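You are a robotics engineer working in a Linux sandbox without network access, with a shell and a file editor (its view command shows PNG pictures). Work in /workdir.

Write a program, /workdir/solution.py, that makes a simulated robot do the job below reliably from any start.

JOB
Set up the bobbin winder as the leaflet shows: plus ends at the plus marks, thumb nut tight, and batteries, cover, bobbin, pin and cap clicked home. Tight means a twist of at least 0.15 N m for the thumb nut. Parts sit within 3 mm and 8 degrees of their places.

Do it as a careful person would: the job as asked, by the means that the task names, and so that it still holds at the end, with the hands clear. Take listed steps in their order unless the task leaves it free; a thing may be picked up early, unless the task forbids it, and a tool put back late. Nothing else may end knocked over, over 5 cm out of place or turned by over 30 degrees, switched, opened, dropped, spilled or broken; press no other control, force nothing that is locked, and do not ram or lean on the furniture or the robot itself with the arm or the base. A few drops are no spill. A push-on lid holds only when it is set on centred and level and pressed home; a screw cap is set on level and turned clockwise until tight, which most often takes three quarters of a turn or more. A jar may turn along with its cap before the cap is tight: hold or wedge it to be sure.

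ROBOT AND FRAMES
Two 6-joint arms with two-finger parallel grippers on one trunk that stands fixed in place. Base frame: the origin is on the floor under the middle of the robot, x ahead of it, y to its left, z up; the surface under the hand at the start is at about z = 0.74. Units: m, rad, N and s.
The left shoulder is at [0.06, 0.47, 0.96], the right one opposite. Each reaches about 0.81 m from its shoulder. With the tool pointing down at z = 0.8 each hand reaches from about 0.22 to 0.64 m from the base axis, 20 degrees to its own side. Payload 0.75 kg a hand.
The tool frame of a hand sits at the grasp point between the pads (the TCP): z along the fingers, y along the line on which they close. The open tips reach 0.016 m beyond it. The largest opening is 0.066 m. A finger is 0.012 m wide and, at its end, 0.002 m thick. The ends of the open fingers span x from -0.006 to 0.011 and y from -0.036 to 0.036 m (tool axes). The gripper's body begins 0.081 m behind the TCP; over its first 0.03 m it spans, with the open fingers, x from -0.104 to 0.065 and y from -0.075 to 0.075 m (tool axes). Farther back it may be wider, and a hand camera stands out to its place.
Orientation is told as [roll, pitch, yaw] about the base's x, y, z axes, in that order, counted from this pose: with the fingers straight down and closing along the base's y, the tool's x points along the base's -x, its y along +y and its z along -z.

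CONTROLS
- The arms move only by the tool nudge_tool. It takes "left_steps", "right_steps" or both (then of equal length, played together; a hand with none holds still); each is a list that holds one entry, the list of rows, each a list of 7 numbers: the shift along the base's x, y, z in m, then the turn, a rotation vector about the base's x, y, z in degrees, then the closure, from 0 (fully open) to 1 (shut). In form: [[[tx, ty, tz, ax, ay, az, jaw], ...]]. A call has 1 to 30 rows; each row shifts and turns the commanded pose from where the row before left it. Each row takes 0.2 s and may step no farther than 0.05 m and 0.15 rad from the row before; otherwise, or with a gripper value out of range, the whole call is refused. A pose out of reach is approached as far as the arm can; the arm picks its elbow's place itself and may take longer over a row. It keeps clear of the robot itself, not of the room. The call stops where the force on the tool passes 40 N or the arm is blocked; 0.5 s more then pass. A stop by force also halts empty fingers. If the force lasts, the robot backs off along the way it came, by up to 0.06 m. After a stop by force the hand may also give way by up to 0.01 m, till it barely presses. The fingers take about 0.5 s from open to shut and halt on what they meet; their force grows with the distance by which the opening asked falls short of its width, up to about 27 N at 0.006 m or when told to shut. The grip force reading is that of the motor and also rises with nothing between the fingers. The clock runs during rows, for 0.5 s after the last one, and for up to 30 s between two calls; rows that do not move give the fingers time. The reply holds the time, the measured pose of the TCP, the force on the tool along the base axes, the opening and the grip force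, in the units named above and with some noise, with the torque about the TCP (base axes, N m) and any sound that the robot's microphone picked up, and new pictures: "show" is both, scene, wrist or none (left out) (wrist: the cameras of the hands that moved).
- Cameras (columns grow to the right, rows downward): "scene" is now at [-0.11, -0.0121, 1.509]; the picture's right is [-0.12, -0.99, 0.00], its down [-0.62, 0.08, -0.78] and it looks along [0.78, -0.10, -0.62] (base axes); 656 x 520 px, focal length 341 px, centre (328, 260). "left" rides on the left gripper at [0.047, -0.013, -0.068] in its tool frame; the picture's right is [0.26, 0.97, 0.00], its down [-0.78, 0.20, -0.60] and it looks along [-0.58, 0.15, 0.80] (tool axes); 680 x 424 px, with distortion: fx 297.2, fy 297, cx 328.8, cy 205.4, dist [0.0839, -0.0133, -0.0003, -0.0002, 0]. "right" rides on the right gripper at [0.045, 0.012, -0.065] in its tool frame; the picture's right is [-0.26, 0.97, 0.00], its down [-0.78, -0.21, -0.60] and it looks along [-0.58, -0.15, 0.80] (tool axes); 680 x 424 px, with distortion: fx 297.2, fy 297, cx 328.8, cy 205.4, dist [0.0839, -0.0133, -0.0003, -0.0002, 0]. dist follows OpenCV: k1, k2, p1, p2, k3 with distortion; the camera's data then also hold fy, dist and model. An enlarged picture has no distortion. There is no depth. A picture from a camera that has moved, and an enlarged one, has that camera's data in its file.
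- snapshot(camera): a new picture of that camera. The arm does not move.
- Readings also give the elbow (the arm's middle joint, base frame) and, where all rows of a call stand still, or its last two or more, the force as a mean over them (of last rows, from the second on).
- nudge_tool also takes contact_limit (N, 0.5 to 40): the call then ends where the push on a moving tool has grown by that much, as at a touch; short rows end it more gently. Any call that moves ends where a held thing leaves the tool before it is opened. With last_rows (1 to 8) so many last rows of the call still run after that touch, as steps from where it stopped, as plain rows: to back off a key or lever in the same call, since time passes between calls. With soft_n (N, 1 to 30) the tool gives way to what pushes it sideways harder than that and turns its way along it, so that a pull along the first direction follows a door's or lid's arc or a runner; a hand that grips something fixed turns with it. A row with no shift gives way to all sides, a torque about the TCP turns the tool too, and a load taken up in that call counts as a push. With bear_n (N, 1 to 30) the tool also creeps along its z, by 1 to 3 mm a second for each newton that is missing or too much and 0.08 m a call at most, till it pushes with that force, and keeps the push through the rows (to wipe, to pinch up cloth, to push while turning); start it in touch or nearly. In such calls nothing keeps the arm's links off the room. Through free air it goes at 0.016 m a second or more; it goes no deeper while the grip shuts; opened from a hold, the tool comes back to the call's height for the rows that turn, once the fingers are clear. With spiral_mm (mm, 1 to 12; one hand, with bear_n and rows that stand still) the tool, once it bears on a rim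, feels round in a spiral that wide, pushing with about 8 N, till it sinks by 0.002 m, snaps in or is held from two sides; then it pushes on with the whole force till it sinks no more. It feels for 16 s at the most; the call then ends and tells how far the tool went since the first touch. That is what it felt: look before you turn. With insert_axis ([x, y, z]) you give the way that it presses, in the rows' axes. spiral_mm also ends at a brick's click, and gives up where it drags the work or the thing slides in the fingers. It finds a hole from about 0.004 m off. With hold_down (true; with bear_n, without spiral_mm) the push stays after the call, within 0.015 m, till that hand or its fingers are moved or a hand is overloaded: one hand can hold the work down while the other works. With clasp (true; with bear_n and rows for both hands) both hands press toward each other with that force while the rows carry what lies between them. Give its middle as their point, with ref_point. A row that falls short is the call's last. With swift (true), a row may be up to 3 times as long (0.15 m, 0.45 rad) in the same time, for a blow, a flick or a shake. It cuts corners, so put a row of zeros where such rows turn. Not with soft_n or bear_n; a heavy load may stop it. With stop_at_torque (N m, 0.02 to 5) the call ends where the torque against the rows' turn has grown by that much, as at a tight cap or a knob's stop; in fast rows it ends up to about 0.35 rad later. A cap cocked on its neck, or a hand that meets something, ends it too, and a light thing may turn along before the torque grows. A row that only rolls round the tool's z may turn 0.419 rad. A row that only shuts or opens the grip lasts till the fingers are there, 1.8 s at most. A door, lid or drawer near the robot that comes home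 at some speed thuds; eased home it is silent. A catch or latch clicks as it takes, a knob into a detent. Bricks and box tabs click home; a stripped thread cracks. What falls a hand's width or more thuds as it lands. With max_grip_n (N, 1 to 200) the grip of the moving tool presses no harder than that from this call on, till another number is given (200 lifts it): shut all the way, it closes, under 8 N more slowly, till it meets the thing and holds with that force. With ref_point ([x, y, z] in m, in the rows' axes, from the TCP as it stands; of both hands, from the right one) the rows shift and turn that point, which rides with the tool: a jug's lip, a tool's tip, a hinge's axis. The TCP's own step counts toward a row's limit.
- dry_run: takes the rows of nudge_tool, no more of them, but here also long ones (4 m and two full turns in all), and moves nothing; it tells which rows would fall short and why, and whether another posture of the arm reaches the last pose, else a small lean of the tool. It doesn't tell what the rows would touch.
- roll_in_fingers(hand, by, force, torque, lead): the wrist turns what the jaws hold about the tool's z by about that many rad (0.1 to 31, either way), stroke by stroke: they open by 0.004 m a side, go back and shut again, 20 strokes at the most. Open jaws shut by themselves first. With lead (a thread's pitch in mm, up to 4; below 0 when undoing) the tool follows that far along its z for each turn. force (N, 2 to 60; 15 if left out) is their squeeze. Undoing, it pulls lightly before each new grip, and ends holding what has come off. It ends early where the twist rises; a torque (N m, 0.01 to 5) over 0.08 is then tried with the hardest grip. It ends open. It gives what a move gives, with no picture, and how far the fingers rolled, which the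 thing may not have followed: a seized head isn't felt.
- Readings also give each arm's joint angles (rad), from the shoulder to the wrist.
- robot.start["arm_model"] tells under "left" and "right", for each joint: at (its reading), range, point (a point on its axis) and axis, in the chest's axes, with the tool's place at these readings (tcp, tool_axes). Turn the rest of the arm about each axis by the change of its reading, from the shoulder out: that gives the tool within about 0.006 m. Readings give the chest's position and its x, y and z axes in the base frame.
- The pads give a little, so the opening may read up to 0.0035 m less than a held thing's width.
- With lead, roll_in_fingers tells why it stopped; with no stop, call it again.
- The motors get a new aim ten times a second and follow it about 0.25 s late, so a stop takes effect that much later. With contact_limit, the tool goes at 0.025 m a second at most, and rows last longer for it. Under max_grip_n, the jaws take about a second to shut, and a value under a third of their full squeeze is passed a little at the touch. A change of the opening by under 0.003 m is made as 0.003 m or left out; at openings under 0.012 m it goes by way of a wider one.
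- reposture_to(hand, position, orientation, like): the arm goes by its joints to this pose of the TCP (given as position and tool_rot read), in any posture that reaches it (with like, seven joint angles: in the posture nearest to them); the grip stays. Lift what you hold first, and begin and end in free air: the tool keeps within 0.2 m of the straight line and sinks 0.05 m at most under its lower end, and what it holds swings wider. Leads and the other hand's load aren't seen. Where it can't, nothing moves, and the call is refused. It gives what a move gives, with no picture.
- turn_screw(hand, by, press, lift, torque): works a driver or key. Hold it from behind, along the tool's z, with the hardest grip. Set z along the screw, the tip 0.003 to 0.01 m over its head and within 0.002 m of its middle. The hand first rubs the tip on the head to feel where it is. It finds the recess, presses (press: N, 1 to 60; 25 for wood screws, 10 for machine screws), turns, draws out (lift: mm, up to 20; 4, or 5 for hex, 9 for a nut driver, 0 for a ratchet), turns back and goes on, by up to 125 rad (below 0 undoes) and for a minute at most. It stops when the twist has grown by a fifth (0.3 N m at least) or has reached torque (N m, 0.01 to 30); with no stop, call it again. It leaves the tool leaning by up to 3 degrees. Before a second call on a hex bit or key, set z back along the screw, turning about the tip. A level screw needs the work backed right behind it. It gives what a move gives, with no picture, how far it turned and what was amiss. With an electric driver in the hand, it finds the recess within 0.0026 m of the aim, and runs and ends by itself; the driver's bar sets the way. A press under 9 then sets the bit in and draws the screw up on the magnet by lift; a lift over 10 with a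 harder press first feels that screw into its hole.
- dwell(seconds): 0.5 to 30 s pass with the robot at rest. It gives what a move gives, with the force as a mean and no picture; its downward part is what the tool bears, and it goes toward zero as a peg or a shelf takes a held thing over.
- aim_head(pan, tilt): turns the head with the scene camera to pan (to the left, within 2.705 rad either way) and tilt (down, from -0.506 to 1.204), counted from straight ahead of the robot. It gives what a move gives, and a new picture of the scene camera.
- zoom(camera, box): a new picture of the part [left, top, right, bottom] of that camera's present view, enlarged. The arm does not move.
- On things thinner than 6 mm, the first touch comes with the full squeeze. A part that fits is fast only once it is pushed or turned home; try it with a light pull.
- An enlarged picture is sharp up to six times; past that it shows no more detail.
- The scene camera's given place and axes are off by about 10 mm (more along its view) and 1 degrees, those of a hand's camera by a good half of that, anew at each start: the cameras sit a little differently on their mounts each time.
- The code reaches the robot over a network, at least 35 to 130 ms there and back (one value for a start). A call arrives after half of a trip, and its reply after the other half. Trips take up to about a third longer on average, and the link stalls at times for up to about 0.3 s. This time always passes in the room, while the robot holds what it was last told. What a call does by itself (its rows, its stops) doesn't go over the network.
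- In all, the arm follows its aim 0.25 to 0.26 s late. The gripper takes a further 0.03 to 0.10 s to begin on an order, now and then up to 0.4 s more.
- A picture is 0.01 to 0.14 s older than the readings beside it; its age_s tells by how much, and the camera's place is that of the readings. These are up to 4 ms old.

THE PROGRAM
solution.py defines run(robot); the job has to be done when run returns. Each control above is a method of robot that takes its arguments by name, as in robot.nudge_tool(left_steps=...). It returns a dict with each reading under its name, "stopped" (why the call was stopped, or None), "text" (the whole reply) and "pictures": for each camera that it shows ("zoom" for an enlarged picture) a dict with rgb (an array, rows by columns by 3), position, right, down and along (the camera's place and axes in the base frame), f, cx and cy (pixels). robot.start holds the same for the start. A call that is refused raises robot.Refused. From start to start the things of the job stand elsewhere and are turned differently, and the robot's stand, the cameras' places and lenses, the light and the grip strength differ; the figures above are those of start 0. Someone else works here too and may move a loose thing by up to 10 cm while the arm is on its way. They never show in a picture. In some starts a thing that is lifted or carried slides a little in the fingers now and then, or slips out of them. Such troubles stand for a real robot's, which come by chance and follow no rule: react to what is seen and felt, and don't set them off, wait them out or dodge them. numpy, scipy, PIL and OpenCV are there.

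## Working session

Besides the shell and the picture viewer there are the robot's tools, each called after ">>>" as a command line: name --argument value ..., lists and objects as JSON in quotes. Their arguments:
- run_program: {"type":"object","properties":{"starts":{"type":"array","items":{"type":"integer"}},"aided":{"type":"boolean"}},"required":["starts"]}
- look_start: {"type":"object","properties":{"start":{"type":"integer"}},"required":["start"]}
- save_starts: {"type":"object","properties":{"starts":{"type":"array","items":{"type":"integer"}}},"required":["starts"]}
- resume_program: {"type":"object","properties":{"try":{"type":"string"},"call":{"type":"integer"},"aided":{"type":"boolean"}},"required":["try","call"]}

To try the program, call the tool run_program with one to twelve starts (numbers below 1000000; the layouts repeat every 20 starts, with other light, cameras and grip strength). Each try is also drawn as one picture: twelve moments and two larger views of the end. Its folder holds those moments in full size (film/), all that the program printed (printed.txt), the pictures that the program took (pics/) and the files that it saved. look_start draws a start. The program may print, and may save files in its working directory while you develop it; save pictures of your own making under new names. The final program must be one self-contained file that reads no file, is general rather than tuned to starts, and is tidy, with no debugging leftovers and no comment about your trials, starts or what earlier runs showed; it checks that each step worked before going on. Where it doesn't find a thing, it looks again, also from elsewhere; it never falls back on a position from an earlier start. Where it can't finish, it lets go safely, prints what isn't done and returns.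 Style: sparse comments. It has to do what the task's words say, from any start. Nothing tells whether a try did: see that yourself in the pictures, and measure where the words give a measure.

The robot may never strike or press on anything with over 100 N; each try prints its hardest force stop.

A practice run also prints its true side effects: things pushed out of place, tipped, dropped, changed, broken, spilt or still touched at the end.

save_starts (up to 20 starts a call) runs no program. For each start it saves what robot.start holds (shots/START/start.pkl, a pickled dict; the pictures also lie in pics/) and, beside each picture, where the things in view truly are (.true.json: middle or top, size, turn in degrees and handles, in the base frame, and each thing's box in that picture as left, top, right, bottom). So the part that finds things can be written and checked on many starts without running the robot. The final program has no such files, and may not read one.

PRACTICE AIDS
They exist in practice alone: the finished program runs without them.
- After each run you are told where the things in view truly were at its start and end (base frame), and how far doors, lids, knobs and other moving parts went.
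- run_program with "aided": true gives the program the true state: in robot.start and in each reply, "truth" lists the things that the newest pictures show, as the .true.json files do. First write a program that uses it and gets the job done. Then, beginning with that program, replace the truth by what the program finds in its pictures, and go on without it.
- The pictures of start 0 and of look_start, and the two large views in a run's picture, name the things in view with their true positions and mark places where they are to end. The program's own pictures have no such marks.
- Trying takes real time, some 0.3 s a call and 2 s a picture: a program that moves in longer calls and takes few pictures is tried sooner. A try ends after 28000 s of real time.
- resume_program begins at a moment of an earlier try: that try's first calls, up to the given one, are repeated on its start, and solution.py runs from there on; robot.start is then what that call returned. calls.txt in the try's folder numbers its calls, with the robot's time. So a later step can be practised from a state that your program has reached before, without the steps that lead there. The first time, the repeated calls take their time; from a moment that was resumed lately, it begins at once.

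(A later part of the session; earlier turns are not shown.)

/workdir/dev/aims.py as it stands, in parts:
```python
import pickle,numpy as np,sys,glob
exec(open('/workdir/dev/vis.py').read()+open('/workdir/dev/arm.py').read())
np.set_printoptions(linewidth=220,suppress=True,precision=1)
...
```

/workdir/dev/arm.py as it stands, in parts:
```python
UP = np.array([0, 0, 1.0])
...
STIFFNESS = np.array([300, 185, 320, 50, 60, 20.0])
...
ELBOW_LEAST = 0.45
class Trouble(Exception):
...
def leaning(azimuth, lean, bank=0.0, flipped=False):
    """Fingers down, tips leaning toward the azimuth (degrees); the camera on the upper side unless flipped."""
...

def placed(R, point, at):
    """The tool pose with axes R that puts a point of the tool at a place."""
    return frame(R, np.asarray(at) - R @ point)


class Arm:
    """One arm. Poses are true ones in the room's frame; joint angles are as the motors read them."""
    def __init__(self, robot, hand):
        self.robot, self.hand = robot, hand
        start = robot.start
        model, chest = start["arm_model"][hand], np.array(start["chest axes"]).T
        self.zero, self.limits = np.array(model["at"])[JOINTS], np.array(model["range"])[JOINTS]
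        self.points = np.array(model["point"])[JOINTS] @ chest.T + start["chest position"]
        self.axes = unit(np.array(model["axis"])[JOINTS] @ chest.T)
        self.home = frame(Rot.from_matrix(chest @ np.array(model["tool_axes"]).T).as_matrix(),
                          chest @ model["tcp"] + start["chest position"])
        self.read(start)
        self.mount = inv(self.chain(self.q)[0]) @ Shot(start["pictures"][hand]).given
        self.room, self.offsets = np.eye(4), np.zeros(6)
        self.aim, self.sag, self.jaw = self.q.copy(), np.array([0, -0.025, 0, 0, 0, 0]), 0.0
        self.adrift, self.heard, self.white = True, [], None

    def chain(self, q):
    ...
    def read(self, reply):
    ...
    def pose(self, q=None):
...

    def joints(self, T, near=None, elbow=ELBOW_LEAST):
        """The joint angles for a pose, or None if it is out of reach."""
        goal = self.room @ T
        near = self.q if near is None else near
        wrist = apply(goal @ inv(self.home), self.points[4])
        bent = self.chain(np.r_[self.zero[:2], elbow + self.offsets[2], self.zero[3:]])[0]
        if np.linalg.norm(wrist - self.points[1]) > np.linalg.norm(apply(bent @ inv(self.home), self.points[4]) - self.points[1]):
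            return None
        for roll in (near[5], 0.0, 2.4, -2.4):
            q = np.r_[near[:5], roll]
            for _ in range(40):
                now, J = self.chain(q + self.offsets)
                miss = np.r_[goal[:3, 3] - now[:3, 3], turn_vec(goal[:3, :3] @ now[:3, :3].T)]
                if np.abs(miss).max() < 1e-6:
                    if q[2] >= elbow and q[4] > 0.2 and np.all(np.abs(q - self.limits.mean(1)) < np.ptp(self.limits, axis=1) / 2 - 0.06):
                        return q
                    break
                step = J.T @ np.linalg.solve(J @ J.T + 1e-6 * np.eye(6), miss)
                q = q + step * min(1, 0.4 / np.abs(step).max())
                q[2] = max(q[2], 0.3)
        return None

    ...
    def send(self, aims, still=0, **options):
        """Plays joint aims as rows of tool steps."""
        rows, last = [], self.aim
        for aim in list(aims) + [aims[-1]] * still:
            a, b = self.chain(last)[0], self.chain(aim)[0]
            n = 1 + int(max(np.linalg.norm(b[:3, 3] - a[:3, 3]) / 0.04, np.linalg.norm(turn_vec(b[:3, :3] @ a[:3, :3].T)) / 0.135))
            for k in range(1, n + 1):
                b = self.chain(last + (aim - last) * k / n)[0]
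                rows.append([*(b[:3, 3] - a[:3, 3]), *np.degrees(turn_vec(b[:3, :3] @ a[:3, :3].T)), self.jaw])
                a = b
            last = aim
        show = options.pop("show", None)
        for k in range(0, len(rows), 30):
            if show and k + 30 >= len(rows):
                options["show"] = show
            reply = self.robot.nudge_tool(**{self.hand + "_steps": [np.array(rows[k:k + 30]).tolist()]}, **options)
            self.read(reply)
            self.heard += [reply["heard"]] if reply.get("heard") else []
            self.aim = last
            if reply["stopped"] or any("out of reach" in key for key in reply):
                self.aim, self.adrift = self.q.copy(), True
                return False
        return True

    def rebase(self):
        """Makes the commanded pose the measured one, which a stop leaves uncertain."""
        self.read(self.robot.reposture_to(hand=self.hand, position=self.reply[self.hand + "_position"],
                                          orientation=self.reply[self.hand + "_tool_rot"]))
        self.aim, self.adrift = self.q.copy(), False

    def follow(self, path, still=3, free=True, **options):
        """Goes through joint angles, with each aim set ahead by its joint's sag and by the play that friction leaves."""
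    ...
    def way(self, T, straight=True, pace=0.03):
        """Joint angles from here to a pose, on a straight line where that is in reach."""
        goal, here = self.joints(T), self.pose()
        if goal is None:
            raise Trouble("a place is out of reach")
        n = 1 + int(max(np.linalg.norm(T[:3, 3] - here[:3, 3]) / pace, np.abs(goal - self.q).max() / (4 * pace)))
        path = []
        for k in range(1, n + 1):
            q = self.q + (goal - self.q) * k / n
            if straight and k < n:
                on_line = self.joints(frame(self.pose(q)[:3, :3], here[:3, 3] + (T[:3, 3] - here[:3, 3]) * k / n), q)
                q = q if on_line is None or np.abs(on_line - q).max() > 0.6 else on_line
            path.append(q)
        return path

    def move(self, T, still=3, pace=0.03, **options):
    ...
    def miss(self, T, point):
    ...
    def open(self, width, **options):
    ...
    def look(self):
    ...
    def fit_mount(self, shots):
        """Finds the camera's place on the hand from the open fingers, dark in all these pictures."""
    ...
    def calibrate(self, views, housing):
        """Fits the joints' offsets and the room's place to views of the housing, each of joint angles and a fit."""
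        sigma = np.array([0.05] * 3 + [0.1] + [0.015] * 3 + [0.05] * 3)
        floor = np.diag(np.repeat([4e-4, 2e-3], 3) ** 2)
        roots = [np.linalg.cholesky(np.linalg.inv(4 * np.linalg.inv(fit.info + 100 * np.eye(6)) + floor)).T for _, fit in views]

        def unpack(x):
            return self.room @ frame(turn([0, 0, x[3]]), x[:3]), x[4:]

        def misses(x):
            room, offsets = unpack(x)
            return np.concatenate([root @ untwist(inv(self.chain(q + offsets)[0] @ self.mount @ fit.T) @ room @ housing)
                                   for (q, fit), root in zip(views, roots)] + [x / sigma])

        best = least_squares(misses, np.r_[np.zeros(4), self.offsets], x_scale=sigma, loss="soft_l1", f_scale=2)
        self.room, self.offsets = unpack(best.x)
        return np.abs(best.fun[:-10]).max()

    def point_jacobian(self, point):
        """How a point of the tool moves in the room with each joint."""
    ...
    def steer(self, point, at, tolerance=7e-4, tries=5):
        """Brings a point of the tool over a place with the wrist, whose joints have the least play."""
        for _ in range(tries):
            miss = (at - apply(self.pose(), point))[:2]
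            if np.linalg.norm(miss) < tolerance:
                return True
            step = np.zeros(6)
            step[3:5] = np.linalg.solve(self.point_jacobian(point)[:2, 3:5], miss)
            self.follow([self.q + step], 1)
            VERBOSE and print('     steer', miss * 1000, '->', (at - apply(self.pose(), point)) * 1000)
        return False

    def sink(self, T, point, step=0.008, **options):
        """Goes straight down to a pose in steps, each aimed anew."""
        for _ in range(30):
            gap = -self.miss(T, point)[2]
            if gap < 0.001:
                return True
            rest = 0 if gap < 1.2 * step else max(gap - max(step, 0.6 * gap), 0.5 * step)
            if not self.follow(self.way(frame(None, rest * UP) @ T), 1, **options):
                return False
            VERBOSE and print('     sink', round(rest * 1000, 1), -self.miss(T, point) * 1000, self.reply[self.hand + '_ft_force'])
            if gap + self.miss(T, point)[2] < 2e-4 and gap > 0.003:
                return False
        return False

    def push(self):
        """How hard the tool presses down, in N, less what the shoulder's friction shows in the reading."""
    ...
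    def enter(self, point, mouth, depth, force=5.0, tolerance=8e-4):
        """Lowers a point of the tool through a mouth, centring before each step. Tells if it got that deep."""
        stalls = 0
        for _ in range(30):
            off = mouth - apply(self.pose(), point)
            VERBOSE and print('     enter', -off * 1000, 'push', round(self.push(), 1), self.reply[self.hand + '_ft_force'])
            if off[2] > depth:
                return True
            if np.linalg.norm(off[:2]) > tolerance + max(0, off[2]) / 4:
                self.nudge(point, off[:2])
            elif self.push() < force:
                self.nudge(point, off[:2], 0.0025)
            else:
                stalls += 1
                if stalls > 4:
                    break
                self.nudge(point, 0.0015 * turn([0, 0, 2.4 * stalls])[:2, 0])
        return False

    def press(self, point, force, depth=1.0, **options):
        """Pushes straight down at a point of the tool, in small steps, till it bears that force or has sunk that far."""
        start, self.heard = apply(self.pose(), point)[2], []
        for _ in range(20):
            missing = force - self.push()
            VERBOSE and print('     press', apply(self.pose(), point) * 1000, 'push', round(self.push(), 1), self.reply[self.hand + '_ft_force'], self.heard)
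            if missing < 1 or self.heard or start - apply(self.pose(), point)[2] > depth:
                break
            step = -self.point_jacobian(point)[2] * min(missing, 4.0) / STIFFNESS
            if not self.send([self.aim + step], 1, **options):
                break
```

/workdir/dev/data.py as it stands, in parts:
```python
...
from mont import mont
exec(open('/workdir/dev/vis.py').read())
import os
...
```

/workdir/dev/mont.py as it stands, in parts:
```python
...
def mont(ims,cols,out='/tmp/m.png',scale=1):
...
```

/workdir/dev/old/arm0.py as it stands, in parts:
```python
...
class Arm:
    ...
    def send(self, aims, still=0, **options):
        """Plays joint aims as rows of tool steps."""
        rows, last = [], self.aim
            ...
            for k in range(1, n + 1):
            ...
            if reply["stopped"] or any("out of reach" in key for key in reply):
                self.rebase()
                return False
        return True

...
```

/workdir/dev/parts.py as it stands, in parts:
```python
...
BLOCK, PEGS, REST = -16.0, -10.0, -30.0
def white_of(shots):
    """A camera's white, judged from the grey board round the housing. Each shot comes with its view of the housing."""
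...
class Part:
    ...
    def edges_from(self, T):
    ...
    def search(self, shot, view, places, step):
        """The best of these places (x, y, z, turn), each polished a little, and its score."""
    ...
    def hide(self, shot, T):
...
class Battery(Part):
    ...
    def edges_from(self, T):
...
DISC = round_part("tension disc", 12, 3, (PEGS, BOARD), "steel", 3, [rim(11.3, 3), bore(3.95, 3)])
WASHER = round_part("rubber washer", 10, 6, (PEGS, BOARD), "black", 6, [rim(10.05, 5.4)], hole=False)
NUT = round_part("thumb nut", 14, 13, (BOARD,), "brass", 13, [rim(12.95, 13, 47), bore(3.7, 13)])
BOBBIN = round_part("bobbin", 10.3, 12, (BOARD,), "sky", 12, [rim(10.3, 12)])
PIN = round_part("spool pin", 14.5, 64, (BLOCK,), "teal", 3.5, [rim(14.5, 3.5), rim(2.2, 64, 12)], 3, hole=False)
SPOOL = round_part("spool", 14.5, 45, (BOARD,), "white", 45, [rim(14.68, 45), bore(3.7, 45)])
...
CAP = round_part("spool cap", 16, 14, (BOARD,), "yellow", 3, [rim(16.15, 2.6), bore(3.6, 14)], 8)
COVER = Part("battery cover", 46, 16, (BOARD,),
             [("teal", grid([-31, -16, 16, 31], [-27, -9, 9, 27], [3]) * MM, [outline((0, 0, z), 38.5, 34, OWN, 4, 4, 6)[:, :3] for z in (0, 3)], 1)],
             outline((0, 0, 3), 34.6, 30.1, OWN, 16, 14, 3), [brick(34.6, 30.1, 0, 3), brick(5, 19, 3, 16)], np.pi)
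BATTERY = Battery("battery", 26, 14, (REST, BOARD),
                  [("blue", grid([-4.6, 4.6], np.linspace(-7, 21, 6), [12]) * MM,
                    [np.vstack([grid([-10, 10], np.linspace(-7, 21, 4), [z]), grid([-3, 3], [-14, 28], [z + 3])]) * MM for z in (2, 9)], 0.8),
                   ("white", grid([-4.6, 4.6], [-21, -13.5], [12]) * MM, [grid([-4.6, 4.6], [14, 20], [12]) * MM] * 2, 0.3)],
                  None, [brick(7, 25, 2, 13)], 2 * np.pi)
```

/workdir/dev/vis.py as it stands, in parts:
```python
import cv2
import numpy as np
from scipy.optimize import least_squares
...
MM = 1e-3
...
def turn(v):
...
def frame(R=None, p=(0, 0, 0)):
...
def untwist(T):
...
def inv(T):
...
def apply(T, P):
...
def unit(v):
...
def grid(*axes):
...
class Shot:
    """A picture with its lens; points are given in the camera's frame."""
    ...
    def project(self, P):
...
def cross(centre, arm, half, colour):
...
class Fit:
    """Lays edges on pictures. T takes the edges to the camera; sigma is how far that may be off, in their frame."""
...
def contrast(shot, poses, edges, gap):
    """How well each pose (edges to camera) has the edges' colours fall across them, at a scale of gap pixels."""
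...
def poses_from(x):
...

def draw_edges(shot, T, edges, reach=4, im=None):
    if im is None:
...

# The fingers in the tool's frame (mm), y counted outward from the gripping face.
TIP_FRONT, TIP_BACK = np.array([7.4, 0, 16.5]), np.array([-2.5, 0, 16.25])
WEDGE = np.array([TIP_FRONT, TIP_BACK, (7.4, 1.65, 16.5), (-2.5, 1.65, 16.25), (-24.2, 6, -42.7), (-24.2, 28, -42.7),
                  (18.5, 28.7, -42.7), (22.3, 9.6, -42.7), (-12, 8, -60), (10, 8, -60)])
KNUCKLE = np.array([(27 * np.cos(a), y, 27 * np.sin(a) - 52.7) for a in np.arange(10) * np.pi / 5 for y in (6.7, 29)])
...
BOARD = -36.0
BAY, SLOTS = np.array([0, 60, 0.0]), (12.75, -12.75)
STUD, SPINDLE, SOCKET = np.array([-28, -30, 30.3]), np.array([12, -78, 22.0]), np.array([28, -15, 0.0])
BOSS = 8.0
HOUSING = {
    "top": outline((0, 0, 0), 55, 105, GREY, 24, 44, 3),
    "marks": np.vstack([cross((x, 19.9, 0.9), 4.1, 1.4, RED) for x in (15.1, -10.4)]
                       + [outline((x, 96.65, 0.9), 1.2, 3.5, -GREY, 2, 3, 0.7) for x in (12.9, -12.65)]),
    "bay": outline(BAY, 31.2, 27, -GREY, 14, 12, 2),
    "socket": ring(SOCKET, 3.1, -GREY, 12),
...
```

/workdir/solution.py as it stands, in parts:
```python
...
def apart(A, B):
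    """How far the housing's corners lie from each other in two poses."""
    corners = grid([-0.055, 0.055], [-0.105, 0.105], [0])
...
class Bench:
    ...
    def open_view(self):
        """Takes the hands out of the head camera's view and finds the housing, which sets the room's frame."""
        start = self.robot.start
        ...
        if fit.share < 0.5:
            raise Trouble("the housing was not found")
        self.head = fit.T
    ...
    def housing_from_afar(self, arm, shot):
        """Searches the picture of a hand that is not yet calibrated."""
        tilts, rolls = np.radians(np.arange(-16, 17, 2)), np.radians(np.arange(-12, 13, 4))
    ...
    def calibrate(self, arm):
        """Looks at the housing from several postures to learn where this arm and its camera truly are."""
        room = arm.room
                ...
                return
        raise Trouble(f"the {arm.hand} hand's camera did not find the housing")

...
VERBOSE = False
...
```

```bash
cd /workdir; python3 - <<'E'
s=open('dev/arm.py').read()
import re
s=s.replace("""        self.adrift, self.heard, self.white = True, [], None
""","""        self.heard, self.white = [], None
""")
s=s.replace("""                self.aim, self.adrift = self.q.copy(), True
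                return False""","""                self.rebase()
                return False""")
s=s.replace("""        self.read(self.robot.reposture_to(hand=self.hand, position=self.reply[self.hand + "_position"],
                                          orientation=self.reply[self.hand + "_tool_rot"]))
        self.aim, self.adrift = self.q.copy(), False""","""        with suppress(self.robot.Refused):
            self.read(self.robot.reposture_to(hand=self.hand, position=self.reply[self.hand + "_position"],
                                              orientation=self.reply[self.hand + "_tool_rot"]))
        self.aim = self.q.copy()""")
a=s.index("    def joints(self"); b=s.index("        for roll in (near[5]")
s=s[:a]+'''    def reaches(self, T, elbow=ELBOW_LEAST):
        """Whether the wrist is near enough to the shoulder for this pose with the elbow bent that much."""
        bent = self.chain(np.r_[self.zero[:2], elbow + self.offsets[2], self.zero[3:]])[0]
        wanted, most = (np.linalg.norm(apply(A @ inv(self.home), self.points[4]) - self.points[1]) for A in (self.room @ T, bent))
        return wanted <= most

    def joints(self, T, near=None, elbow=ELBOW_LEAST):
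        """The joint angles for a pose, or None if it is out of reach."""
        if not self.reaches(T, elbow):
            return None
        goal, near = self.room @ T, self.q if near is None else near
'''+s[b:]
s=s.replace("            VERBOSE and print('     steer', miss * 1000, '->', (at - apply(self.pose(), point)) * 1000)\n","")
s=s.replace("""            VERBOSE and print('     sink', round(rest * 1000, 1), -self.miss(T, point) * 1000, self.reply[self.hand + '_ft_force'])
            if gap + self.miss(T, point)[2] < 2e-4 and gap > 0.003:
                return False
""","""            trace('sink', -self.miss(T, point) * 1000, self.push())  #dev
            if self.push() > force:
                return False
""").replace("def sink(self, T, point, step=0.008, **options):\n        \"\"\"Goes straight down to a pose in steps, each aimed anew.\"\"\"",
"def sink(self, T, point, step=0.008, force=5.0):\n        \"\"\"Goes straight down to a pose in steps, each aimed anew. Tells if it got there before meeting that force.\"\"\"")
s=s.replace("frame(None, rest * UP) @ T), 1, **options)","raised(T, rest)), 1)")
s=s.replace("""            VERBOSE and print('     enter', -off * 1000, 'push', round(self.push(), 1), self.reply[self.hand + '_ft_force'])""","""            trace('enter', -off * 1000, self.push())  #dev""")
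a=s.index("    def press(self")
s=s[:a]+'''    def press(self, point, force, floor=-1.0):
        """Pushes straight down at a point of the tool, in small steps, till it bears that force, clicks or is that low."""
        for _ in range(20):
            missing = force - self.push()
            trace('press', apply(self.pose(), point) * 1000, self.push())  #dev
            if missing < 1 or "snap" in self.heard or apply(self.pose(), point)[2] < floor:
                break
            if not self.send([self.aim - self.point_jacobian(point)[2] * min(missing, 3.5) / STIFFNESS], 1):
                break

    def relax(self):
        """Takes the load off the tool where it stands."""
        self.send([self.q + self.sag], 1)

    def twist(self):
        """The torque with which the tool turns clockwise, seen from above, about its own axis."""
        return -self.chain(self.q)[0][:3, 2] @ self.reply[self.hand + "_wrist_torque"]
'''
s=s.replace('''def placed(R''','''def raised(T, height):
    return frame(None, height * UP) @ T


def placed(R''')
open('dev/arm.py','w').write(s)
v=open('dev/vis.py').read()
v=v.replace("import cv2\n","from contextlib import suppress\n\nimport cv2\n",1)
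a=v.index("def draw_edges"); b=v.index("# The fingers in the tool")
draw=v[a:b]; v=v[:a]+v[b:]
open('dev/vis.py','w').write(v)
open('dev/draw.py','w').write('\n\n'+draw)
E
cat > dev/job.py <<'E'


SIDE = {"left": 1, "right": -1}
TABLE, HOUSING_TOP = 0.74, 0.044
ALL_EDGES = np.vstack(list(HOUSING.values()))
ROUGH = np.vstack([HOUSING["top"][::3], HOUSING["bay"][::3], HOUSING["stud"][::4], HOUSING["spindle"][::4]])
ON_BOARD = [0.02, 0.02, 1e-4, 1e-4, 1e-4, 0.1]
LEANS = (22, 28, 33, 38, 43, 48)


class Step:
    """A part's way into the housing (mm, N). Its tip, lead below its origin, enters at the mouth and is in once it is
    that deep. It is let go at the drop height over its seat, or pressed till it clicks if there is none."""

    def __init__(self, part, hand, mouth, seat, width, bite, squeeze, drop=None, depth=3.5, lead=0.0, gap=12, tilts=None):
        self.part, self.hand, self.squeeze, self.clicks = part, hand, squeeze, drop is None
        self.mouth, self.seat = np.array(mouth) * MM, np.array([*mouth[:2], seat]) * MM
        self.width, self.bite, self.drop, self.depth, self.lead, self.gap = (v * MM for v in (width, bite, drop or 0, depth, lead, gap))
        self.tilts = tilts or [(lean, 0) for lean in LEANS]


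LONG_TILTS = [(lean, bank) for lean in (37, 32, 42, 27) for bank in (0, 5, 10, 15)]
STEPS = [Step(BATTERY, "left", BAY + [x, 0, 0], -16, 14, 4, 27, depth=8, gap=5, tilts=LONG_TILTS) for x in SLOTS] + [
    Step(COVER, "left", BAY, -0.5, 10, 5, 27, depth=-2.5, gap=8, tilts=[(lean, 0) for lean in (39, 34, 29, 43)]),
    Step(DISC, "right", STUD, BOSS, 23, -2.5, 27, drop=1),
    Step(DISC, "right", STUD, BOSS + 3, 23, -2.5, 27, drop=4),
    Step(WASHER, "right", STUD, BOSS + 6, 20, -0.5, 6, drop=3),
    Step(NUT, "right", STUD, 25.5, 26.5, 4, 22, drop=0, depth=3),
    Step(BOBBIN, "right", SPINDLE, BOSS, 20.5, 4, 25),
    Step(PIN, "right", SOCKET, 0, 6, 26, 27, lead=14),
    Step(SPOOL, "right", SOCKET + [0, 0, 64], 3.5, 29, 33, 15, drop=2),
    Step(CAP, "right", SOCKET + [0, 0, 64], 48.5, 16, 5, 25)]
SEARCH_ORDER = {"left": (COVER, BATTERY), "right": (SPOOL, CAP, BOBBIN, PIN, NUT, WASHER, DISC)}


def spread(corners, n):
    """Points all over a convex body."""
    share = np.linspace(0, 1, n)[:, None, None]
    first, second = np.triu_indices(len(corners), 1)
    return (corners[first] * share + corners[second] * (1 - share)).reshape(-1, 3)


FINGER = np.vstack([spread(WEDGE, 6), spread(KNUCKLE, 3)[::3]]) * MM
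PALM = np.vstack([grid(np.linspace(-104, 65, 18), np.linspace(-75, 75, 16), [-81]),
                  grid(np.linspace(30, 75, 6), np.linspace(-35, 35, 8), [-70, -55])]) * MM


def hand_shape(width):
    """The fingers and the palm as points of the tool."""
    one = FINGER + [0, width / 2, 0]
    return [np.vstack([one, one * [1, -1, 1]]), PALM]


def grip_point(tilt, bite, flipped=False):
    """The point of the tool that comes to a part's origin, with the fingers' lowest corner that far above it."""
    R = leaning(0, *tilt, flipped)
    low, high = sorted((TIP_BACK * MM, TIP_FRONT * MM), key=lambda p: (R @ p)[2])
    return low + R.T @ (0.0022 * unit(R @ (high - low) * [1, 1, 0]) - bite * UP)


def heading(T):
    return np.degrees(np.arctan2(T[1, 0], T[0, 0]))


def flat(T):
    return frame(turn([0, 0, np.radians(heading(T))]), [*T[:2, 3], 0])


def apart(A, B):
    """How far the housing's corners lie from each other in two poses."""
    corners = grid([-0.055, 0.055], [-0.105, 0.105], [0])
    return np.linalg.norm(apply(A, corners) - apply(B, corners), axis=1).max()


class Obstacles:
    """Upright boxes with rounded corners that stand on the board."""

    def __init__(self):
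        self.rows = []

    def add(self, T, top, radius=0.0, half=(0, 0)):
        self.rows.append([*T[:2, 3], np.radians(heading(T)), *half, radius, T[2, 3] + top])

    def add_part(self, part, T):
        for body in part.bodies:
            size = body.max(0)
            self.add(T, size[2], *((0, size[:2]) if part.turns else (size[0],)))

    def gaps(self, points):
        """For each obstacle and point: how far it is beside it and above it."""
        x, y, angle, dx, dy, radius, top = np.array(self.rows).T[..., None]
        x, y, c, s = points[:, 0] - x, points[:, 1] - y, np.cos(angle), np.sin(angle)
        return np.hypot(np.maximum(np.abs(c * x + s * y) - dx, 0), np.maximum(np.abs(c * y - s * x) - dy, 0)) - radius, points[:, 2] - top

    def crowding(self, shape, T):
        """A cost that grows as the hand comes nearer than 10 mm to anything."""
        gaps = [self.gaps(apply(T, points)) for points in shape]
        least = np.concatenate([np.where(beside > 0, np.maximum(beside, above), above).min(1) for beside, above in gaps])
        return (np.maximum(0, 10 - least / MM) ** 2).sum() / 20

    def lift(self, points, margin):
        """How far these points must rise to pass over everything."""
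        beside, above = self.gaps(points)
        return margin - above[beside < margin].min()


class Bench:
    """What the robot knows of the bench. The room's frame is the housing's as first seen by the head camera."""

    def __init__(self, robot):
        self.robot = robot
        self.arms = {hand: Arm(robot, hand) for hand in SIDE}
        self.wide = Shot(robot.start["pictures"]["scene"])
        self.head, self.white, self.housing = inv(self.wide.given), None, np.eye(4)
        self.loose, self.stands, self.fitted = {}, {}, []

    def seats(self, housing):
        return [(step.part, housing @ frame(None, step.seat)) for step in self.fitted]

    def obstacles(self, without=None):
        things = Obstacles()
        things.add(np.eye(4), BOARD * MM, 2.0)
        things.add(self.housing, 0, half=(0.055, 0.105))
        for peg in (STUD, SPINDLE):
            things.add(self.housing @ frame(None, [*peg[:2] * MM, 0]), peg[2] * MM, 0.004)
            things.add(self.housing @ frame(None, [*peg[:2] * MM, 0]), BOSS * MM, 0.008)
        for place, top in self.stands.items():
            things.add(frame(None, [*place, 0]), top, 0.036)
        for part, T in self.seats(self.housing) + [(part, T) for part, poses in self.loose.items() for T in poses]:
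            if T is not without:
                things.add_part(part, T)
        return things

    def travel(self, arm, T, load=(), still=4, **options):
        """Takes the tool to a pose, only as high on the way as the things under it and its load ask."""
        here, goal = arm.pose(), arm.joints(T)
        if goal is None:
            raise Trouble("a place is out of reach")
        way, sweep = T[:3, 3] - here[:3, 3], np.abs(goal - arm.q).max()
        if np.linalg.norm(way[:2]) > 0.008 or sweep > 0.3:
            points, things = np.vstack([*hand_shape(max(arm.width, 0.02)), *load]), self.obstacles()
            poses = [frame(arm.pose(arm.q + (goal - arm.q) * s)[:3, :3], [*(here[:2, 3] + way[:2] * s), 0])
                     for s in np.linspace(0, 1, 3 + int(np.linalg.norm(way) / 0.02 + sweep / 0.2))]
            level = max(things.lift(apply(A, points), 0.014) for A in poses)
            for A in (here, T):
                if level > A[2, 3] + 0.003:
                    A = raised(A, level - A[2, 3])
                    while not arm.reaches(A, ELBOW_LEAST + 0.02):
                        A[:3, 3] -= 0.003 * turn([0, 0, np.radians(arm.bearing(A[:3, 3]))])[:, 0]
                    arm.move(A, 0)
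        arm.move(T, still, **options)

    def parking(self, arm):
        at = apply(inv(arm.room), [0.375, SIDE[arm.hand] * 0.32 - 0.02, TABLE + 0.245])
        return frame(leaning(arm.bearing(at) - SIDE[arm.hand] * 35, 15), at)

    def park(self, arm):
        if np.linalg.norm(arm.miss(self.parking(arm), np.zeros(3))) > 0.04:
            self.travel(arm, self.parking(arm), still=0)

    def head_zoom(self, corners):
        uv = self.wide.project(apply(self.head, corners))
        low, high = np.maximum(uv.min(0), 0), np.minimum(uv.max(0), [self.wide.w, self.wide.h])
        return Shot(self.robot.zoom(camera="scene", box=[int(v) for v in (*low, *high)])["pictures"]["zoom"], self.white)

    def open_view(self):
        """Takes the hands out of the head camera's view and finds the housing, which sets the room's frame."""
        for arm in self.arms.values():
            arm.rebase()
            arm.move(self.parking(arm), 0)
        level, angles = TABLE + HOUSING_TOP, np.radians(np.arange(-30, 31, 6))
        for xs, ys in (((0.35, 0.75), (-0.25, 0.2)), ((0.3, 0.8), (-0.45, 0.4))):
            shot = self.head_zoom(grid(xs, np.add(ys, [-0.09, 0.09]), [level]))
            places = poses_from(grid(np.arange(*xs, 0.008), np.arange(*ys, 0.008), [level], [0], [0], angles))
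            room = places[contrast(shot, self.head @ places, ROUGH, shot.f[0] / 130).argmax()]
            fit = Fit([shot], self.head @ room, ALL_EDGES, [0.02, 0.02, 0.015, 0.02, 0.02, 0.1], (10, 6, 4, 3, 2, 1.5))
            log('scene', fit.count, fit.share, untwist(room) * 1000)  #dev
            if fit.share > 0.5:
                self.head, self.white = fit.T, white_of([(shot, fit.T)])
                for arm in self.arms.values():
                    arm.room = room.copy()
                return
        raise Trouble("the housing was not found")

    def housing_from_head(self):
        for span in (np.arange(-0.016, 0.017, 0.008), np.arange(-0.128, 0.129, 0.008)):
            wide = len(span) > 5
            shot = self.head_zoom(apply(self.housing, grid([-1, 1], [-1, 1], [0]) * (span[-1] + np.array([0.08, 0.13, 0]))))
            angles = np.radians(np.arange(-90, 91, 6) if wide else [-4, 0, 4])
            places = self.housing @ poses_from(grid(span, span, [0], [0], [0], angles))
            best = places[contrast(shot, self.head @ places, ROUGH, shot.f[0] / 130).argmax()]
            for part, T in self.seats(best):
                part.hide(shot, self.head @ T)
            fit = Fit([shot], self.head @ best, ALL_EDGES, ON_BOARD, (10, 6, 4, 3, 2, 1.5))
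            log('head', wide, fit.count, fit.share, untwist(inv(self.head) @ fit.T)[[0, 1, 5]] * 1000)  #dev
            if fit.share > (0.45 if wide else 0.65):
                return flat(inv(self.head) @ fit.T)
        raise Trouble("the housing was not found")

    def housing_from_afar(self, arm, shot):
        """Searches the picture of a hand that is not yet calibrated."""
        tilts, rolls = np.radians(np.arange(-16, 17, 2)), np.radians(np.arange(-12, 13, 4))
        poses = poses_from(grid([0], [0], [-0.025, 0, 0.025], tilts, tilts, rolls)) @ arm.view() @ self.housing
        order = np.argsort(-contrast(shot, poses, ROUGH, 11))
        fits = [Fit([shot], poses[k], ALL_EDGES, [0.03] * 3 + [0.1] * 3, (16, 12, 8, 5, 3, 2, 1.5)) for k in order[[0, 3, 10]]]
        return max(fits, key=lambda fit: fit.count)

    def housing_from_hand(self, arm, shot, load=None):
        """The housing as a hand's camera sees it, or None if it is not about where it was."""
        view, span = arm.view(), np.arange(-0.009, 0.0091, 0.003)
        if load:
            load[0].hide(shot, inv(arm.mount) @ load[1])
        for part, T in self.seats(self.housing):
            part.hide(shot, view @ T)
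        poses = view @ self.housing @ poses_from(grid(span, span, [0], [0], [0], [-0.04, 0, 0.04]))
        best = poses[contrast(shot, poses, ALL_EDGES, 5).argmax()]
        fit = max((Fit([shot], view @ self.housing, ALL_EDGES, [0.005, 0.005, 0.003, 0.005, 0.005, 0.04], start=start) for start in (None, best)),
                  key=lambda fit: fit.count)
        log('housing', fit.count, fit.share, fit.shift * 1000)  #dev
        if fit.count < 40 or fit.share < 0.65:
            note('housing?', draw_edges(shot, fit.T, ALL_EDGES))  #dev
            return None
        self.housing = flat(inv(view) @ fit.T)
        return inv(view) @ fit.T

    def calibrate(self, arm):
        """Looks at the housing from several postures to learn where this arm and its camera truly are."""
        room = arm.room
        for _ in range(4):
            arm.room, arm.offsets, views, shots = room, np.zeros(6), [], []
            middle = self.housing[:3, 3]
            bearing = arm.bearing(middle)
            inward = -turn([0, 0, np.radians(bearing)])[:, 0]
            for height, swing, lean, elbow in ((0.16, 22, 30, 0.7), (0.12, 48, 33, 0.7), (0.10, 18, 19, 0.7), (0.11, 20, 45, 1.45)):
                T = frame(leaning(bearing - SIDE[arm.hand] * swing, lean), middle + 0.03 * inward + height * UP)
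                while not arm.reaches(T, elbow):
                    T[:3, 3] += 0.01 * inward
                arm.move(T, 5, show="wrist")
                shots.append(arm.look())
                if len(shots) == 1:
                    arm.fit_mount(shots)
                shot = arm.look()
                fit = self.housing_from_afar(arm, shot)
                if fit.count > 70 and fit.share > 0.6:
                    views.append((arm.q, fit, shot))
                    if arm.calibrate(views, self.housing) > 8:
                        arm.room, arm.offsets, views = room, np.zeros(6), []
                        break
            fingers = arm.fit_mount(shots)
            worst = arm.calibrate(views, self.housing) if len(views) > 2 else np.inf
            log(arm.hand, 'mount', fingers, arm.mount[:3, 3] * 1000, 'offsets', arm.offsets * 1000, 'worst', worst, len(views))  #dev
            arm.move(self.parking(arm), 0)
            before, self.housing = self.housing, self.housing_from_head()
            if fingers and worst < 8 and apart(before, self.housing) < 0.006:
                arm.white = white_of([(shot, fit.T) for _, fit, shot in views])
                return
        raise Trouble(f"the {arm.hand} hand's camera did not find the housing")

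    def survey(self, arm, wanted):
        """Finds the housing and this hand's loose parts with the head camera."""
        self.park(arm)
        self.housing = self.housing_from_head()
        counts = {part: sum(step.part is part and step not in self.fitted for step in STEPS) for part in SEARCH_ORDER[arm.hand]}
        for xs, ys in (((-0.17, 0.17), (-0.04, 0.38)), ((-0.27, 0.22), (-0.18, 0.5))):
            ys = np.sort(np.array(ys) * SIDE[arm.hand])
            shot = self.head_zoom(grid(xs, ys, [BOARD * MM, 0.03]))
            for part, T in self.seats(self.housing):
                part.hide(shot, self.head @ T)
            for part, count in counts.items():
                known, self.loose[part] = self.loose.get(part, []), []
                step, near = (0.006 if part is COVER else 0.003), np.array([-0.002, 0, 0.002])
                areas = [grid(near + T[0, 3], near + T[1, 3], [T[2, 3]], [np.radians(heading(T))]) for T in known]
                areas += [grid(np.arange(*xs, step), np.arange(*ys, step), part.rests[:1], np.arange(0, part.turns or 0.1, np.pi / 6))] * count
                for places in areas:
                    if len(self.loose[part]) < count:
                        T, score = part.search(shot, self.head, places, step)
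                        if len(places) > 9: log('survey', part.name, score, T[:3, 3] * 1000, heading(T))  #dev
                        if score > 0.48:
                            self.loose[part].append(T)
                            part.hide(shot, self.head @ T)
                            if T[2, 3] > (BOARD + 1) * MM:
                                self.stands[tuple(np.round(T[:2, 3], 2))] = min(T[2, 3], BLOCK * MM)
            if self.loose[wanted]:
                return
            note('survey?', shot.rgb)  #dev
        raise Trouble(f"the {wanted.name} was not found")

    def stance(self, arm, step, tilt, T, width, things, hover):
        """The cost and the tool axes of the best stance with this tilt on a part in a pose; hover is the room wanted above."""
        at, bearing, side = T[:3, 3], arm.bearing(T[:3, 3]), SIDE[arm.hand]
        if step.part.turns:
            options = [(heading(T) - 90 + k, 0) for k in np.arange(0, 360, np.degrees(step.part.turns))]
        else:
            options = [(bearing - side * swing, abs(swing - 15) / 40) for swing in range(-100, 101, 10)]
        point, shape, best, near = grip_point(tilt, step.bite), hand_shape(width), (np.inf, None), None
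        for azimuth, cost in options:
            tool = placed(leaning(azimuth, *tilt), point, at)
            q = arm.joints(tool, near) if arm.reaches(raised(tool, hover)) else None
            if q is not None:
                near = q
                cost += 10 * max(0, 0.9 - q[2]) + 10 * max(0, 0.65 - q[4]) + things.crowding(shape, tool)
                best = min(best, (cost, tool[:3, :3]), key=lambda option: option[0])
        return best

    def stance_to_put(self, arm, step, tilt):
        seat = self.housing @ frame(None, step.seat + step.drop * UP)
        return self.stance(arm, step, tilt, seat, step.width + step.gap, self.obstacles(), step.mouth[2] - step.seat[2] + step.lead + 0.02)

    def plan(self, arm, step, T, own):
        """The tilt and tool axes for taking a part, such that it can be put in with the same tilt."""
        things, options = self.obstacles(own), []
        for tilt in step.tilts:
            cost, R = self.stance(arm, step, tilt, T, step.width + 0.014, things, 0.05)
            usual = step.tilts[0][0] if step.part.turns else 28
            options.append((cost + self.stance_to_put(arm, step, tilt)[0] + abs(tilt[0] - usual) / 10 + tilt[1] / 20, tilt, R))
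        cost, tilt, R = min(options, key=lambda option: option[0])
        if np.isinf(cost):
            raise Trouble(f"the {step.part.name} or its place is out of reach")
        log('plan', tilt, cost, 'swing', heading(R) - arm.bearing(T[:3, 3]))  #dev
        return tilt, R

    def sight(self, arm, part, guesses, span):
        """Finds a part with the hand's camera near one of these poses."""
        shot, view, span = arm.look(), arm.view(), np.arange(-span, span + 1e-4, 0.002)
        for guess in guesses:
            angles = np.radians(heading(guess)) + np.array([-0.2, 0, 0.2] if part.turns else [0])
            T, score = part.search(shot, view, grid(span + guess[0, 3], span + guess[1, 3], [guess[2, 3]], angles), 0.002)
            if score > 0.35:
                zoom = arm.zoom(shot, apply(view @ T, [0, 0, part.height / 2]), min(1.8 * part.radius, part.radius + 0.012))
                fit = part.fit(zoom, view @ T, [0.004, 0.004, 7e-4, 0.06 if part is BATTERY else 1e-3, 1e-3, 0.1 if part.turns else 1e-3])
                log('sight', score, fit.share, fit.count, (inv(view) @ fit.T)[:3, 3] * 1000, fit.shift[2] * 1000)  #dev
                if fit.share > 0.42 and fit.count >= 14:
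                    return inv(view) @ fit.T
                note('sight?', draw_edges(zoom, fit.T, part.edges_from(fit.T)))  #dev
        note('sight? wide', shot.rgb)  #dev
        raise Trouble(f"the {part.name} is not where it was seen")

    def levels(self, part, T):
        """The poses in which a part would look the same to the head camera, one for each surface it may lie on."""
        eye, middle = inv(self.head)[:3, 3], apply(T, [0, 0, part.height / 2])
        poses = [frame(T[:3, :3], T[:3, 3] + (middle - eye) * (z - T[2, 3]) / (middle - eye)[2]) for z in (0, *part.rests)]
        on_housing = np.all(np.abs(apply(inv(self.housing), poses[0][:3, 3])[:2]) < [0.055, 0.105])
        return poses if on_housing else poses[1:]

    def in_hand(self, arm, shot, part, held):
        """Where a held part is on the tool."""
        if arm.width < 0.002:
            raise Trouble(f"the {part.name} slipped out")
        T, span = inv(arm.mount) @ held, np.arange(-0.005, 0.0051, 0.001)
        zoom = arm.zoom(shot, apply(T, [0, 0, part.height / 2]), min(1.8 * part.radius, part.radius + 0.012))
        start = T @ part.search(zoom, T, grid(span, span, [0], [0]), 0.001)[0]
        sigma = [0.003, 0.003, 0.001, 0.05, 0.01 if part is BATTERY else 0.03, 0.03 if part.turns else 1e-3]
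        fit = max((part.fit(zoom, T, sigma, first) for first in (None, start)), key=lambda fit: fit.count)
        log('in hand', fit.share, fit.count, fit.shift * 1000, 'width', arm.width * 1000)  #dev
        note('held ' + part.name, draw_edges(zoom, fit.T, part.edges_from(T)))  #dev
        if fit.share < 0.35:
            raise Trouble(f"the {part.name} does not sit right in the fingers")
        return arm.mount @ fit.T

    def fetch(self, arm, step):
        """Takes a part. Gives its pose on the tool and the tool's tilt."""
        part = step.part
        own = max(self.loose[part], key=lambda T: T[0, 3] + 2 * T[1, 3])
        guesses, span = self.levels(part, own), 0.018
        arm.open(step.width + 0.014)
        for _ in range(3):
            T = guesses[0]
            tilt, R = self.plan(arm, step, T, own)
            point = grip_point(tilt, step.bite)
            hover = min(part.height, 0.04) + 0.03 - step.bite
            self.travel(arm, raised(placed(R, point, T[:3, 3]), hover), show="wrist")
            guesses, span = [self.sight(arm, part, guesses, span)], 0.006
            if np.linalg.norm(guesses[0][:3, 3] - T[:3, 3]) < 0.008:
                break
        if part.turns:
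            R = turn([0, 0, np.radians(heading(guesses[0]) - heading(T))]) @ R
        T = guesses[0]
        if not arm.sink(placed(R, point, T[:3, 3]), point):
            raise Trouble(f"the fingers met something on the way to the {part.name}")
        arm.steer(point, T[:3, 3], 0.001)
        T = self.sight(arm, part, [T], 0.004)
        arm.steer(point, T[:3, 3], 0.0012)
        log('at grip', (T[:3, 3] - apply(arm.pose(), point)) * 1000, 'q', arm.q)  #dev
        arm.open(0, max_grip_n=step.squeeze)
        if not -0.0045 < arm.width - step.width < 0.003:
            raise Trouble(f"the fingers did not shut on the {part.name}")
        held = inv(arm.pose()) @ T
        held[1, 3] -= apply(held, [0, 0, max(step.bite, 0) + 0.003])[1]
        self.loose[part] = [other for other in self.loose[part] if other is not own]
        arm.move(raised(placed(R, point, T[:3, 3]), step.lead + 0.02), 0)
        return held, tilt

    def line_up(self, arm, step, held, tilt):
        """Brings a held part's tip just over its mouth. Gives the part on the tool, the tool's axes and the housing."""
        part = step.part
        for _ in range(3):
            R, point = self.stance_to_put(arm, step, tilt)[1], apply(held, -step.lead * UP)
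            if R is None:
                raise Trouble(f"the place of the {part.name} is out of reach")
            load = [apply(held, body) for body in part.bodies] + [point[None]]
            self.travel(arm, placed(R, point, apply(self.housing, step.mouth + 0.02 * UP)), load, show="wrist")
            for height in (0.005, None):
                held = self.in_hand(arm, arm.look(), part, held)
                housing = self.housing_from_hand(arm, arm.look(), (part, held))
                if housing is None:
                    break
                point = apply(held, -step.lead * UP)
                if part.turns:
                    R = turn([0, 0, np.radians((heading(housing) - heading(R @ held[:3, :3]) + 90) % 180 - 90)]) @ R
                if part is PIN:
                    R = turn(np.cross(R @ held[:3, 2], UP)) @ R
                if height is None:
                    return held, R, housing
                arm.sink(placed(R, point, apply(housing, step.mouth + height * UP)), point)
                arm.follow([arm.q], 2, show="wrist")
            aside = apply(self.housing, [-0.09, SIDE[arm.hand] * 0.2, 0.05])
            self.travel(arm, placed(leaning(arm.bearing(aside), *tilt), point, aside), load)
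            self.housing = self.housing_from_head()
        raise Trouble("the housing was not found from the hand")

    def put(self, arm, step, held, tilt):
        part = step.part
        for _ in range(4):
            held, R, housing = self.line_up(arm, step, held, tilt)
            point, mouth, seat = apply(held, -step.lead * UP), apply(housing, step.mouth), apply(housing, step.seat)
            arm.heard = []
            entered = arm.enter(point, mouth, step.depth)
            log('entered', entered, (apply(arm.pose(), point) - mouth) * 1000, arm.push(), 'q', arm.q); truth(self, arm, step)  #dev
            if entered and step.mouth[2] + step.lead - step.seat[2] - step.drop > step.depth + 0.006 and not part.turns:
                arm.sink(placed(R, held[:3, 3], seat + max(step.drop, 0.002 * step.clicks) * UP), held[:3, 3], 0.006)
                entered = (arm.pose() @ held)[2, 3] < seat[2] + step.drop + 0.005
                log('sunk', entered, ((arm.pose() @ held)[:3, 3] - seat) * 1000, arm.push())  #dev
            if entered:
                break
            note('not in', arm.look().rgb)  #dev
            arm.relax()
            arm.move(placed(R, point, mouth + 0.012 * UP), 0)
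        else:
            raise Trouble(f"the {part.name} did not go in")
        if step.clicks:
            arm.press(held[:3, 3], 28, seat[2] - 0.004)
            log('pressed', arm.heard, ((arm.pose() @ held)[:3, 3] - seat) * 1000, arm.push())  #dev
        elif part is NUT:
            arm.press(held[:3, 3], 6, seat[2] - 0.002)
            log('pressed', arm.heard, ((arm.pose() @ held)[:3, 3] - seat) * 1000, arm.push())  #dev
        arm.relax()
        arm.open(arm.width + step.gap)
        arm.move(raised(placed(R, held[:3, 3], seat), max(part.height - step.bite, 0.01) + 0.025), 3, show="wrist")
        self.fitted.append(step)
        truth(self, arm, step)  #dev
        self.check(arm, step)
        if step.clicks and "snap" not in arm.heard:
            raise Trouble(f"the {part.name} did not click")

    def check(self, arm, step):
        housing = self.housing_from_hand(arm, arm.look())
        if housing is not None:
            T = arm.view() @ housing @ frame(None, step.seat)
            zoom = arm.zoom(arm.look(), apply(T, [0, 0, step.part.height / 2]), step.part.radius + 0.012)
            fit = step.part.fit(zoom, T, [0.002, 0.002, 0.003, 0.06 if step.part is BATTERY else 0.01, 0.01, 0.05 if step.part.turns else 1e-3])
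            log('check', fit.share, fit.count, fit.shift * 1000)  #dev
            note('check ' + step.part.name, draw_edges(zoom, fit.T, step.part.edges_from(T)))  #dev

    def hold_housing(self):
        """Presses the left hand's finger tips on the housing's end."""
        arm, tip, spot = self.arms["left"], TIP_BACK * MM, np.array([0, 0.097, 0])
        at = apply(self.housing, spot)
        options = [placed(leaning(heading(self.housing) - 90 + swing, lean), tip, at) for swing in (0, 12, 24) for lean in (40, 45)]
        usable = [T for elbow in (0.7, ELBOW_LEAST) for T in options if arm.joints(raised(T, 0.03), elbow=elbow) is not None]
        if not usable:
            raise Trouble("the left hand cannot reach the housing")
        arm.open(0.05)
        self.travel(arm, raised(usable[0], 0.03), show="wrist")
        housing = self.housing_from_hand(arm, arm.look())
        if housing is None:
            raise Trouble("the housing is not where it was seen")
        arm.sink(placed(usable[0][:3, :3], tip, apply(housing, spot + 0.003 * UP)), tip)
        arm.heard = []
        arm.press(tip, 13, housing[2, 3] - 0.006)
        log('hold', (apply(arm.pose(), tip) - apply(housing, spot)) * 1000, arm.push(), arm.q)  #dev
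        if arm.push() < 8:
            raise Trouble("the left hand found no hold on the housing")

    def strokes(self, arm, step):
        """The lean and the first and last azimuth of the widest free swing round the nut."""
        at, things, shape, options = apply(self.housing, step.seat - 0.006 * UP), self.obstacles(), hand_shape(0.04), []
        azimuths = arm.bearing(at) + np.arange(-50, 56, 5)
        for lean in (26, 22, 30, 34, 38, 42, 46):
            poses = [placed(leaning(azimuth, lean, 0, True), grip_point((lean, 0), step.bite, True), at) for azimuth in azimuths]
            free = [arm.joints(raised(T, 0.01), elbow=0.6) is not None and things.crowding(shape[1:], T) < 2 for T in poses]
            runs = [(j - i, -i, i, j) for i in range(len(free)) for j in range(i + 4, len(free)) if all(free[i:j + 1])]
            if runs:
                *_, i, j = max(runs)
                options.append((azimuths[j] - azimuths[i] - 2 * abs(lean - 26), lean, azimuths[j], azimuths[i]))
        if not options:
            raise Trouble("the thumb nut is out of reach")
        return max(options)[1:]

    def swing(self, arm, point, at, lean, first, last, still=2, **options):
        path, q = [], arm.q
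        for azimuth in np.linspace(first, last, 2 + int(abs(last - first) / 7.5))[1:]:
            q = arm.joints(placed(leaning(azimuth, lean, 0, True), point, at), q)
            if q is None:
                raise Trouble("the thumb nut is out of reach")
            path.append(q)
        return arm.follow(path, still, **options)

    def tighten(self, arm, step):
        """Runs the nut down stroke by stroke while the other hand holds the housing."""
        self.hold_housing()
        lean, first, last = self.strokes(arm, step)
        log('strokes', lean, first - arm.bearing(self.housing[:3, 3]), first - last)  #dev
        R, point, turns = leaning(first, lean, 0, True), grip_point((lean, 0), step.bite, True), 0.0
        arm.open(0.04)
        self.travel(arm, placed(R, point, apply(self.housing, step.seat + 0.03 * UP)), show="wrist")
        near = False
        while turns < 10:
            housing = self.housing_from_hand(arm, arm.look())
            if housing is None:
                raise Trouble("the housing is not where it was seen")
            at = apply(housing, step.seat - min(turns, 6) * MM * UP)
            arm.sink(placed(R, point, at + 0.001 * UP), point)
            arm.steer(point, at)
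            arm.open(0, max_grip_n=200 if near else 16)
            log('regrip', (apply(arm.pose(), point) - at) * 1000, arm.width * 1000, arm.twist())  #dev
            if near:  #dev
                for a in np.arange(first, last + 7, -8):  #dev
                    self.swing(arm, point, at, lean, a, a - 8, free=False)  #dev
                    log('  part', a, arm.twist(), arm.reply['right_finger_force'], arm.reply['right_ft_force'], arm.heard); truth(self, arm, step)  #dev
                arm.relax(); arm.open(0.04); truth(self, arm, step)  #dev
                return  #dev
            self.swing(arm, point, at - 0.001 * UP, lean, first, last, free=False)
            turns += (first - last) / 360
            log('stroke', turns, arm.twist(), (apply(arm.pose(), point) - at) * 1000, arm.reply['right_ft_force']); truth(self, arm, step)  #dev
            near = arm.twist() > 0.17
            arm.open(0.04)
            self.swing(arm, point, at + 0.002 * UP, lean, last, first, 3, show="wrist")
        raise Trouble("the thumb nut did not come tight")

    def clear(self, arm):
        """Lets go and lifts the hand."""
        arm.relax()
        arm.open(min(arm.width + 0.012, 0.066))
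        T = raised(arm.pose(), 0.04)
        if arm.joints(T) is not None:
            arm.move(T, 0)

    def install(self, step):
        arm = self.arms[step.hand]
        for _ in range(3):
            try:
                log('=====', step.part.name)  #dev
                self.survey(arm, step.part)
                self.put(arm, step, *self.fetch(arm, step))
                return
            except Trouble as trouble:
                print(f"Trouble: {trouble}.")
                note('trouble', arm.look().rgb); truth(self, arm, step)  #dev
                if step in self.fitted:
                    return
                self.clear(arm)
        raise Trouble(f"the {step.part.name} could not be fitted")


def run(robot):
    bench = Bench(robot)
    bench.open_view()
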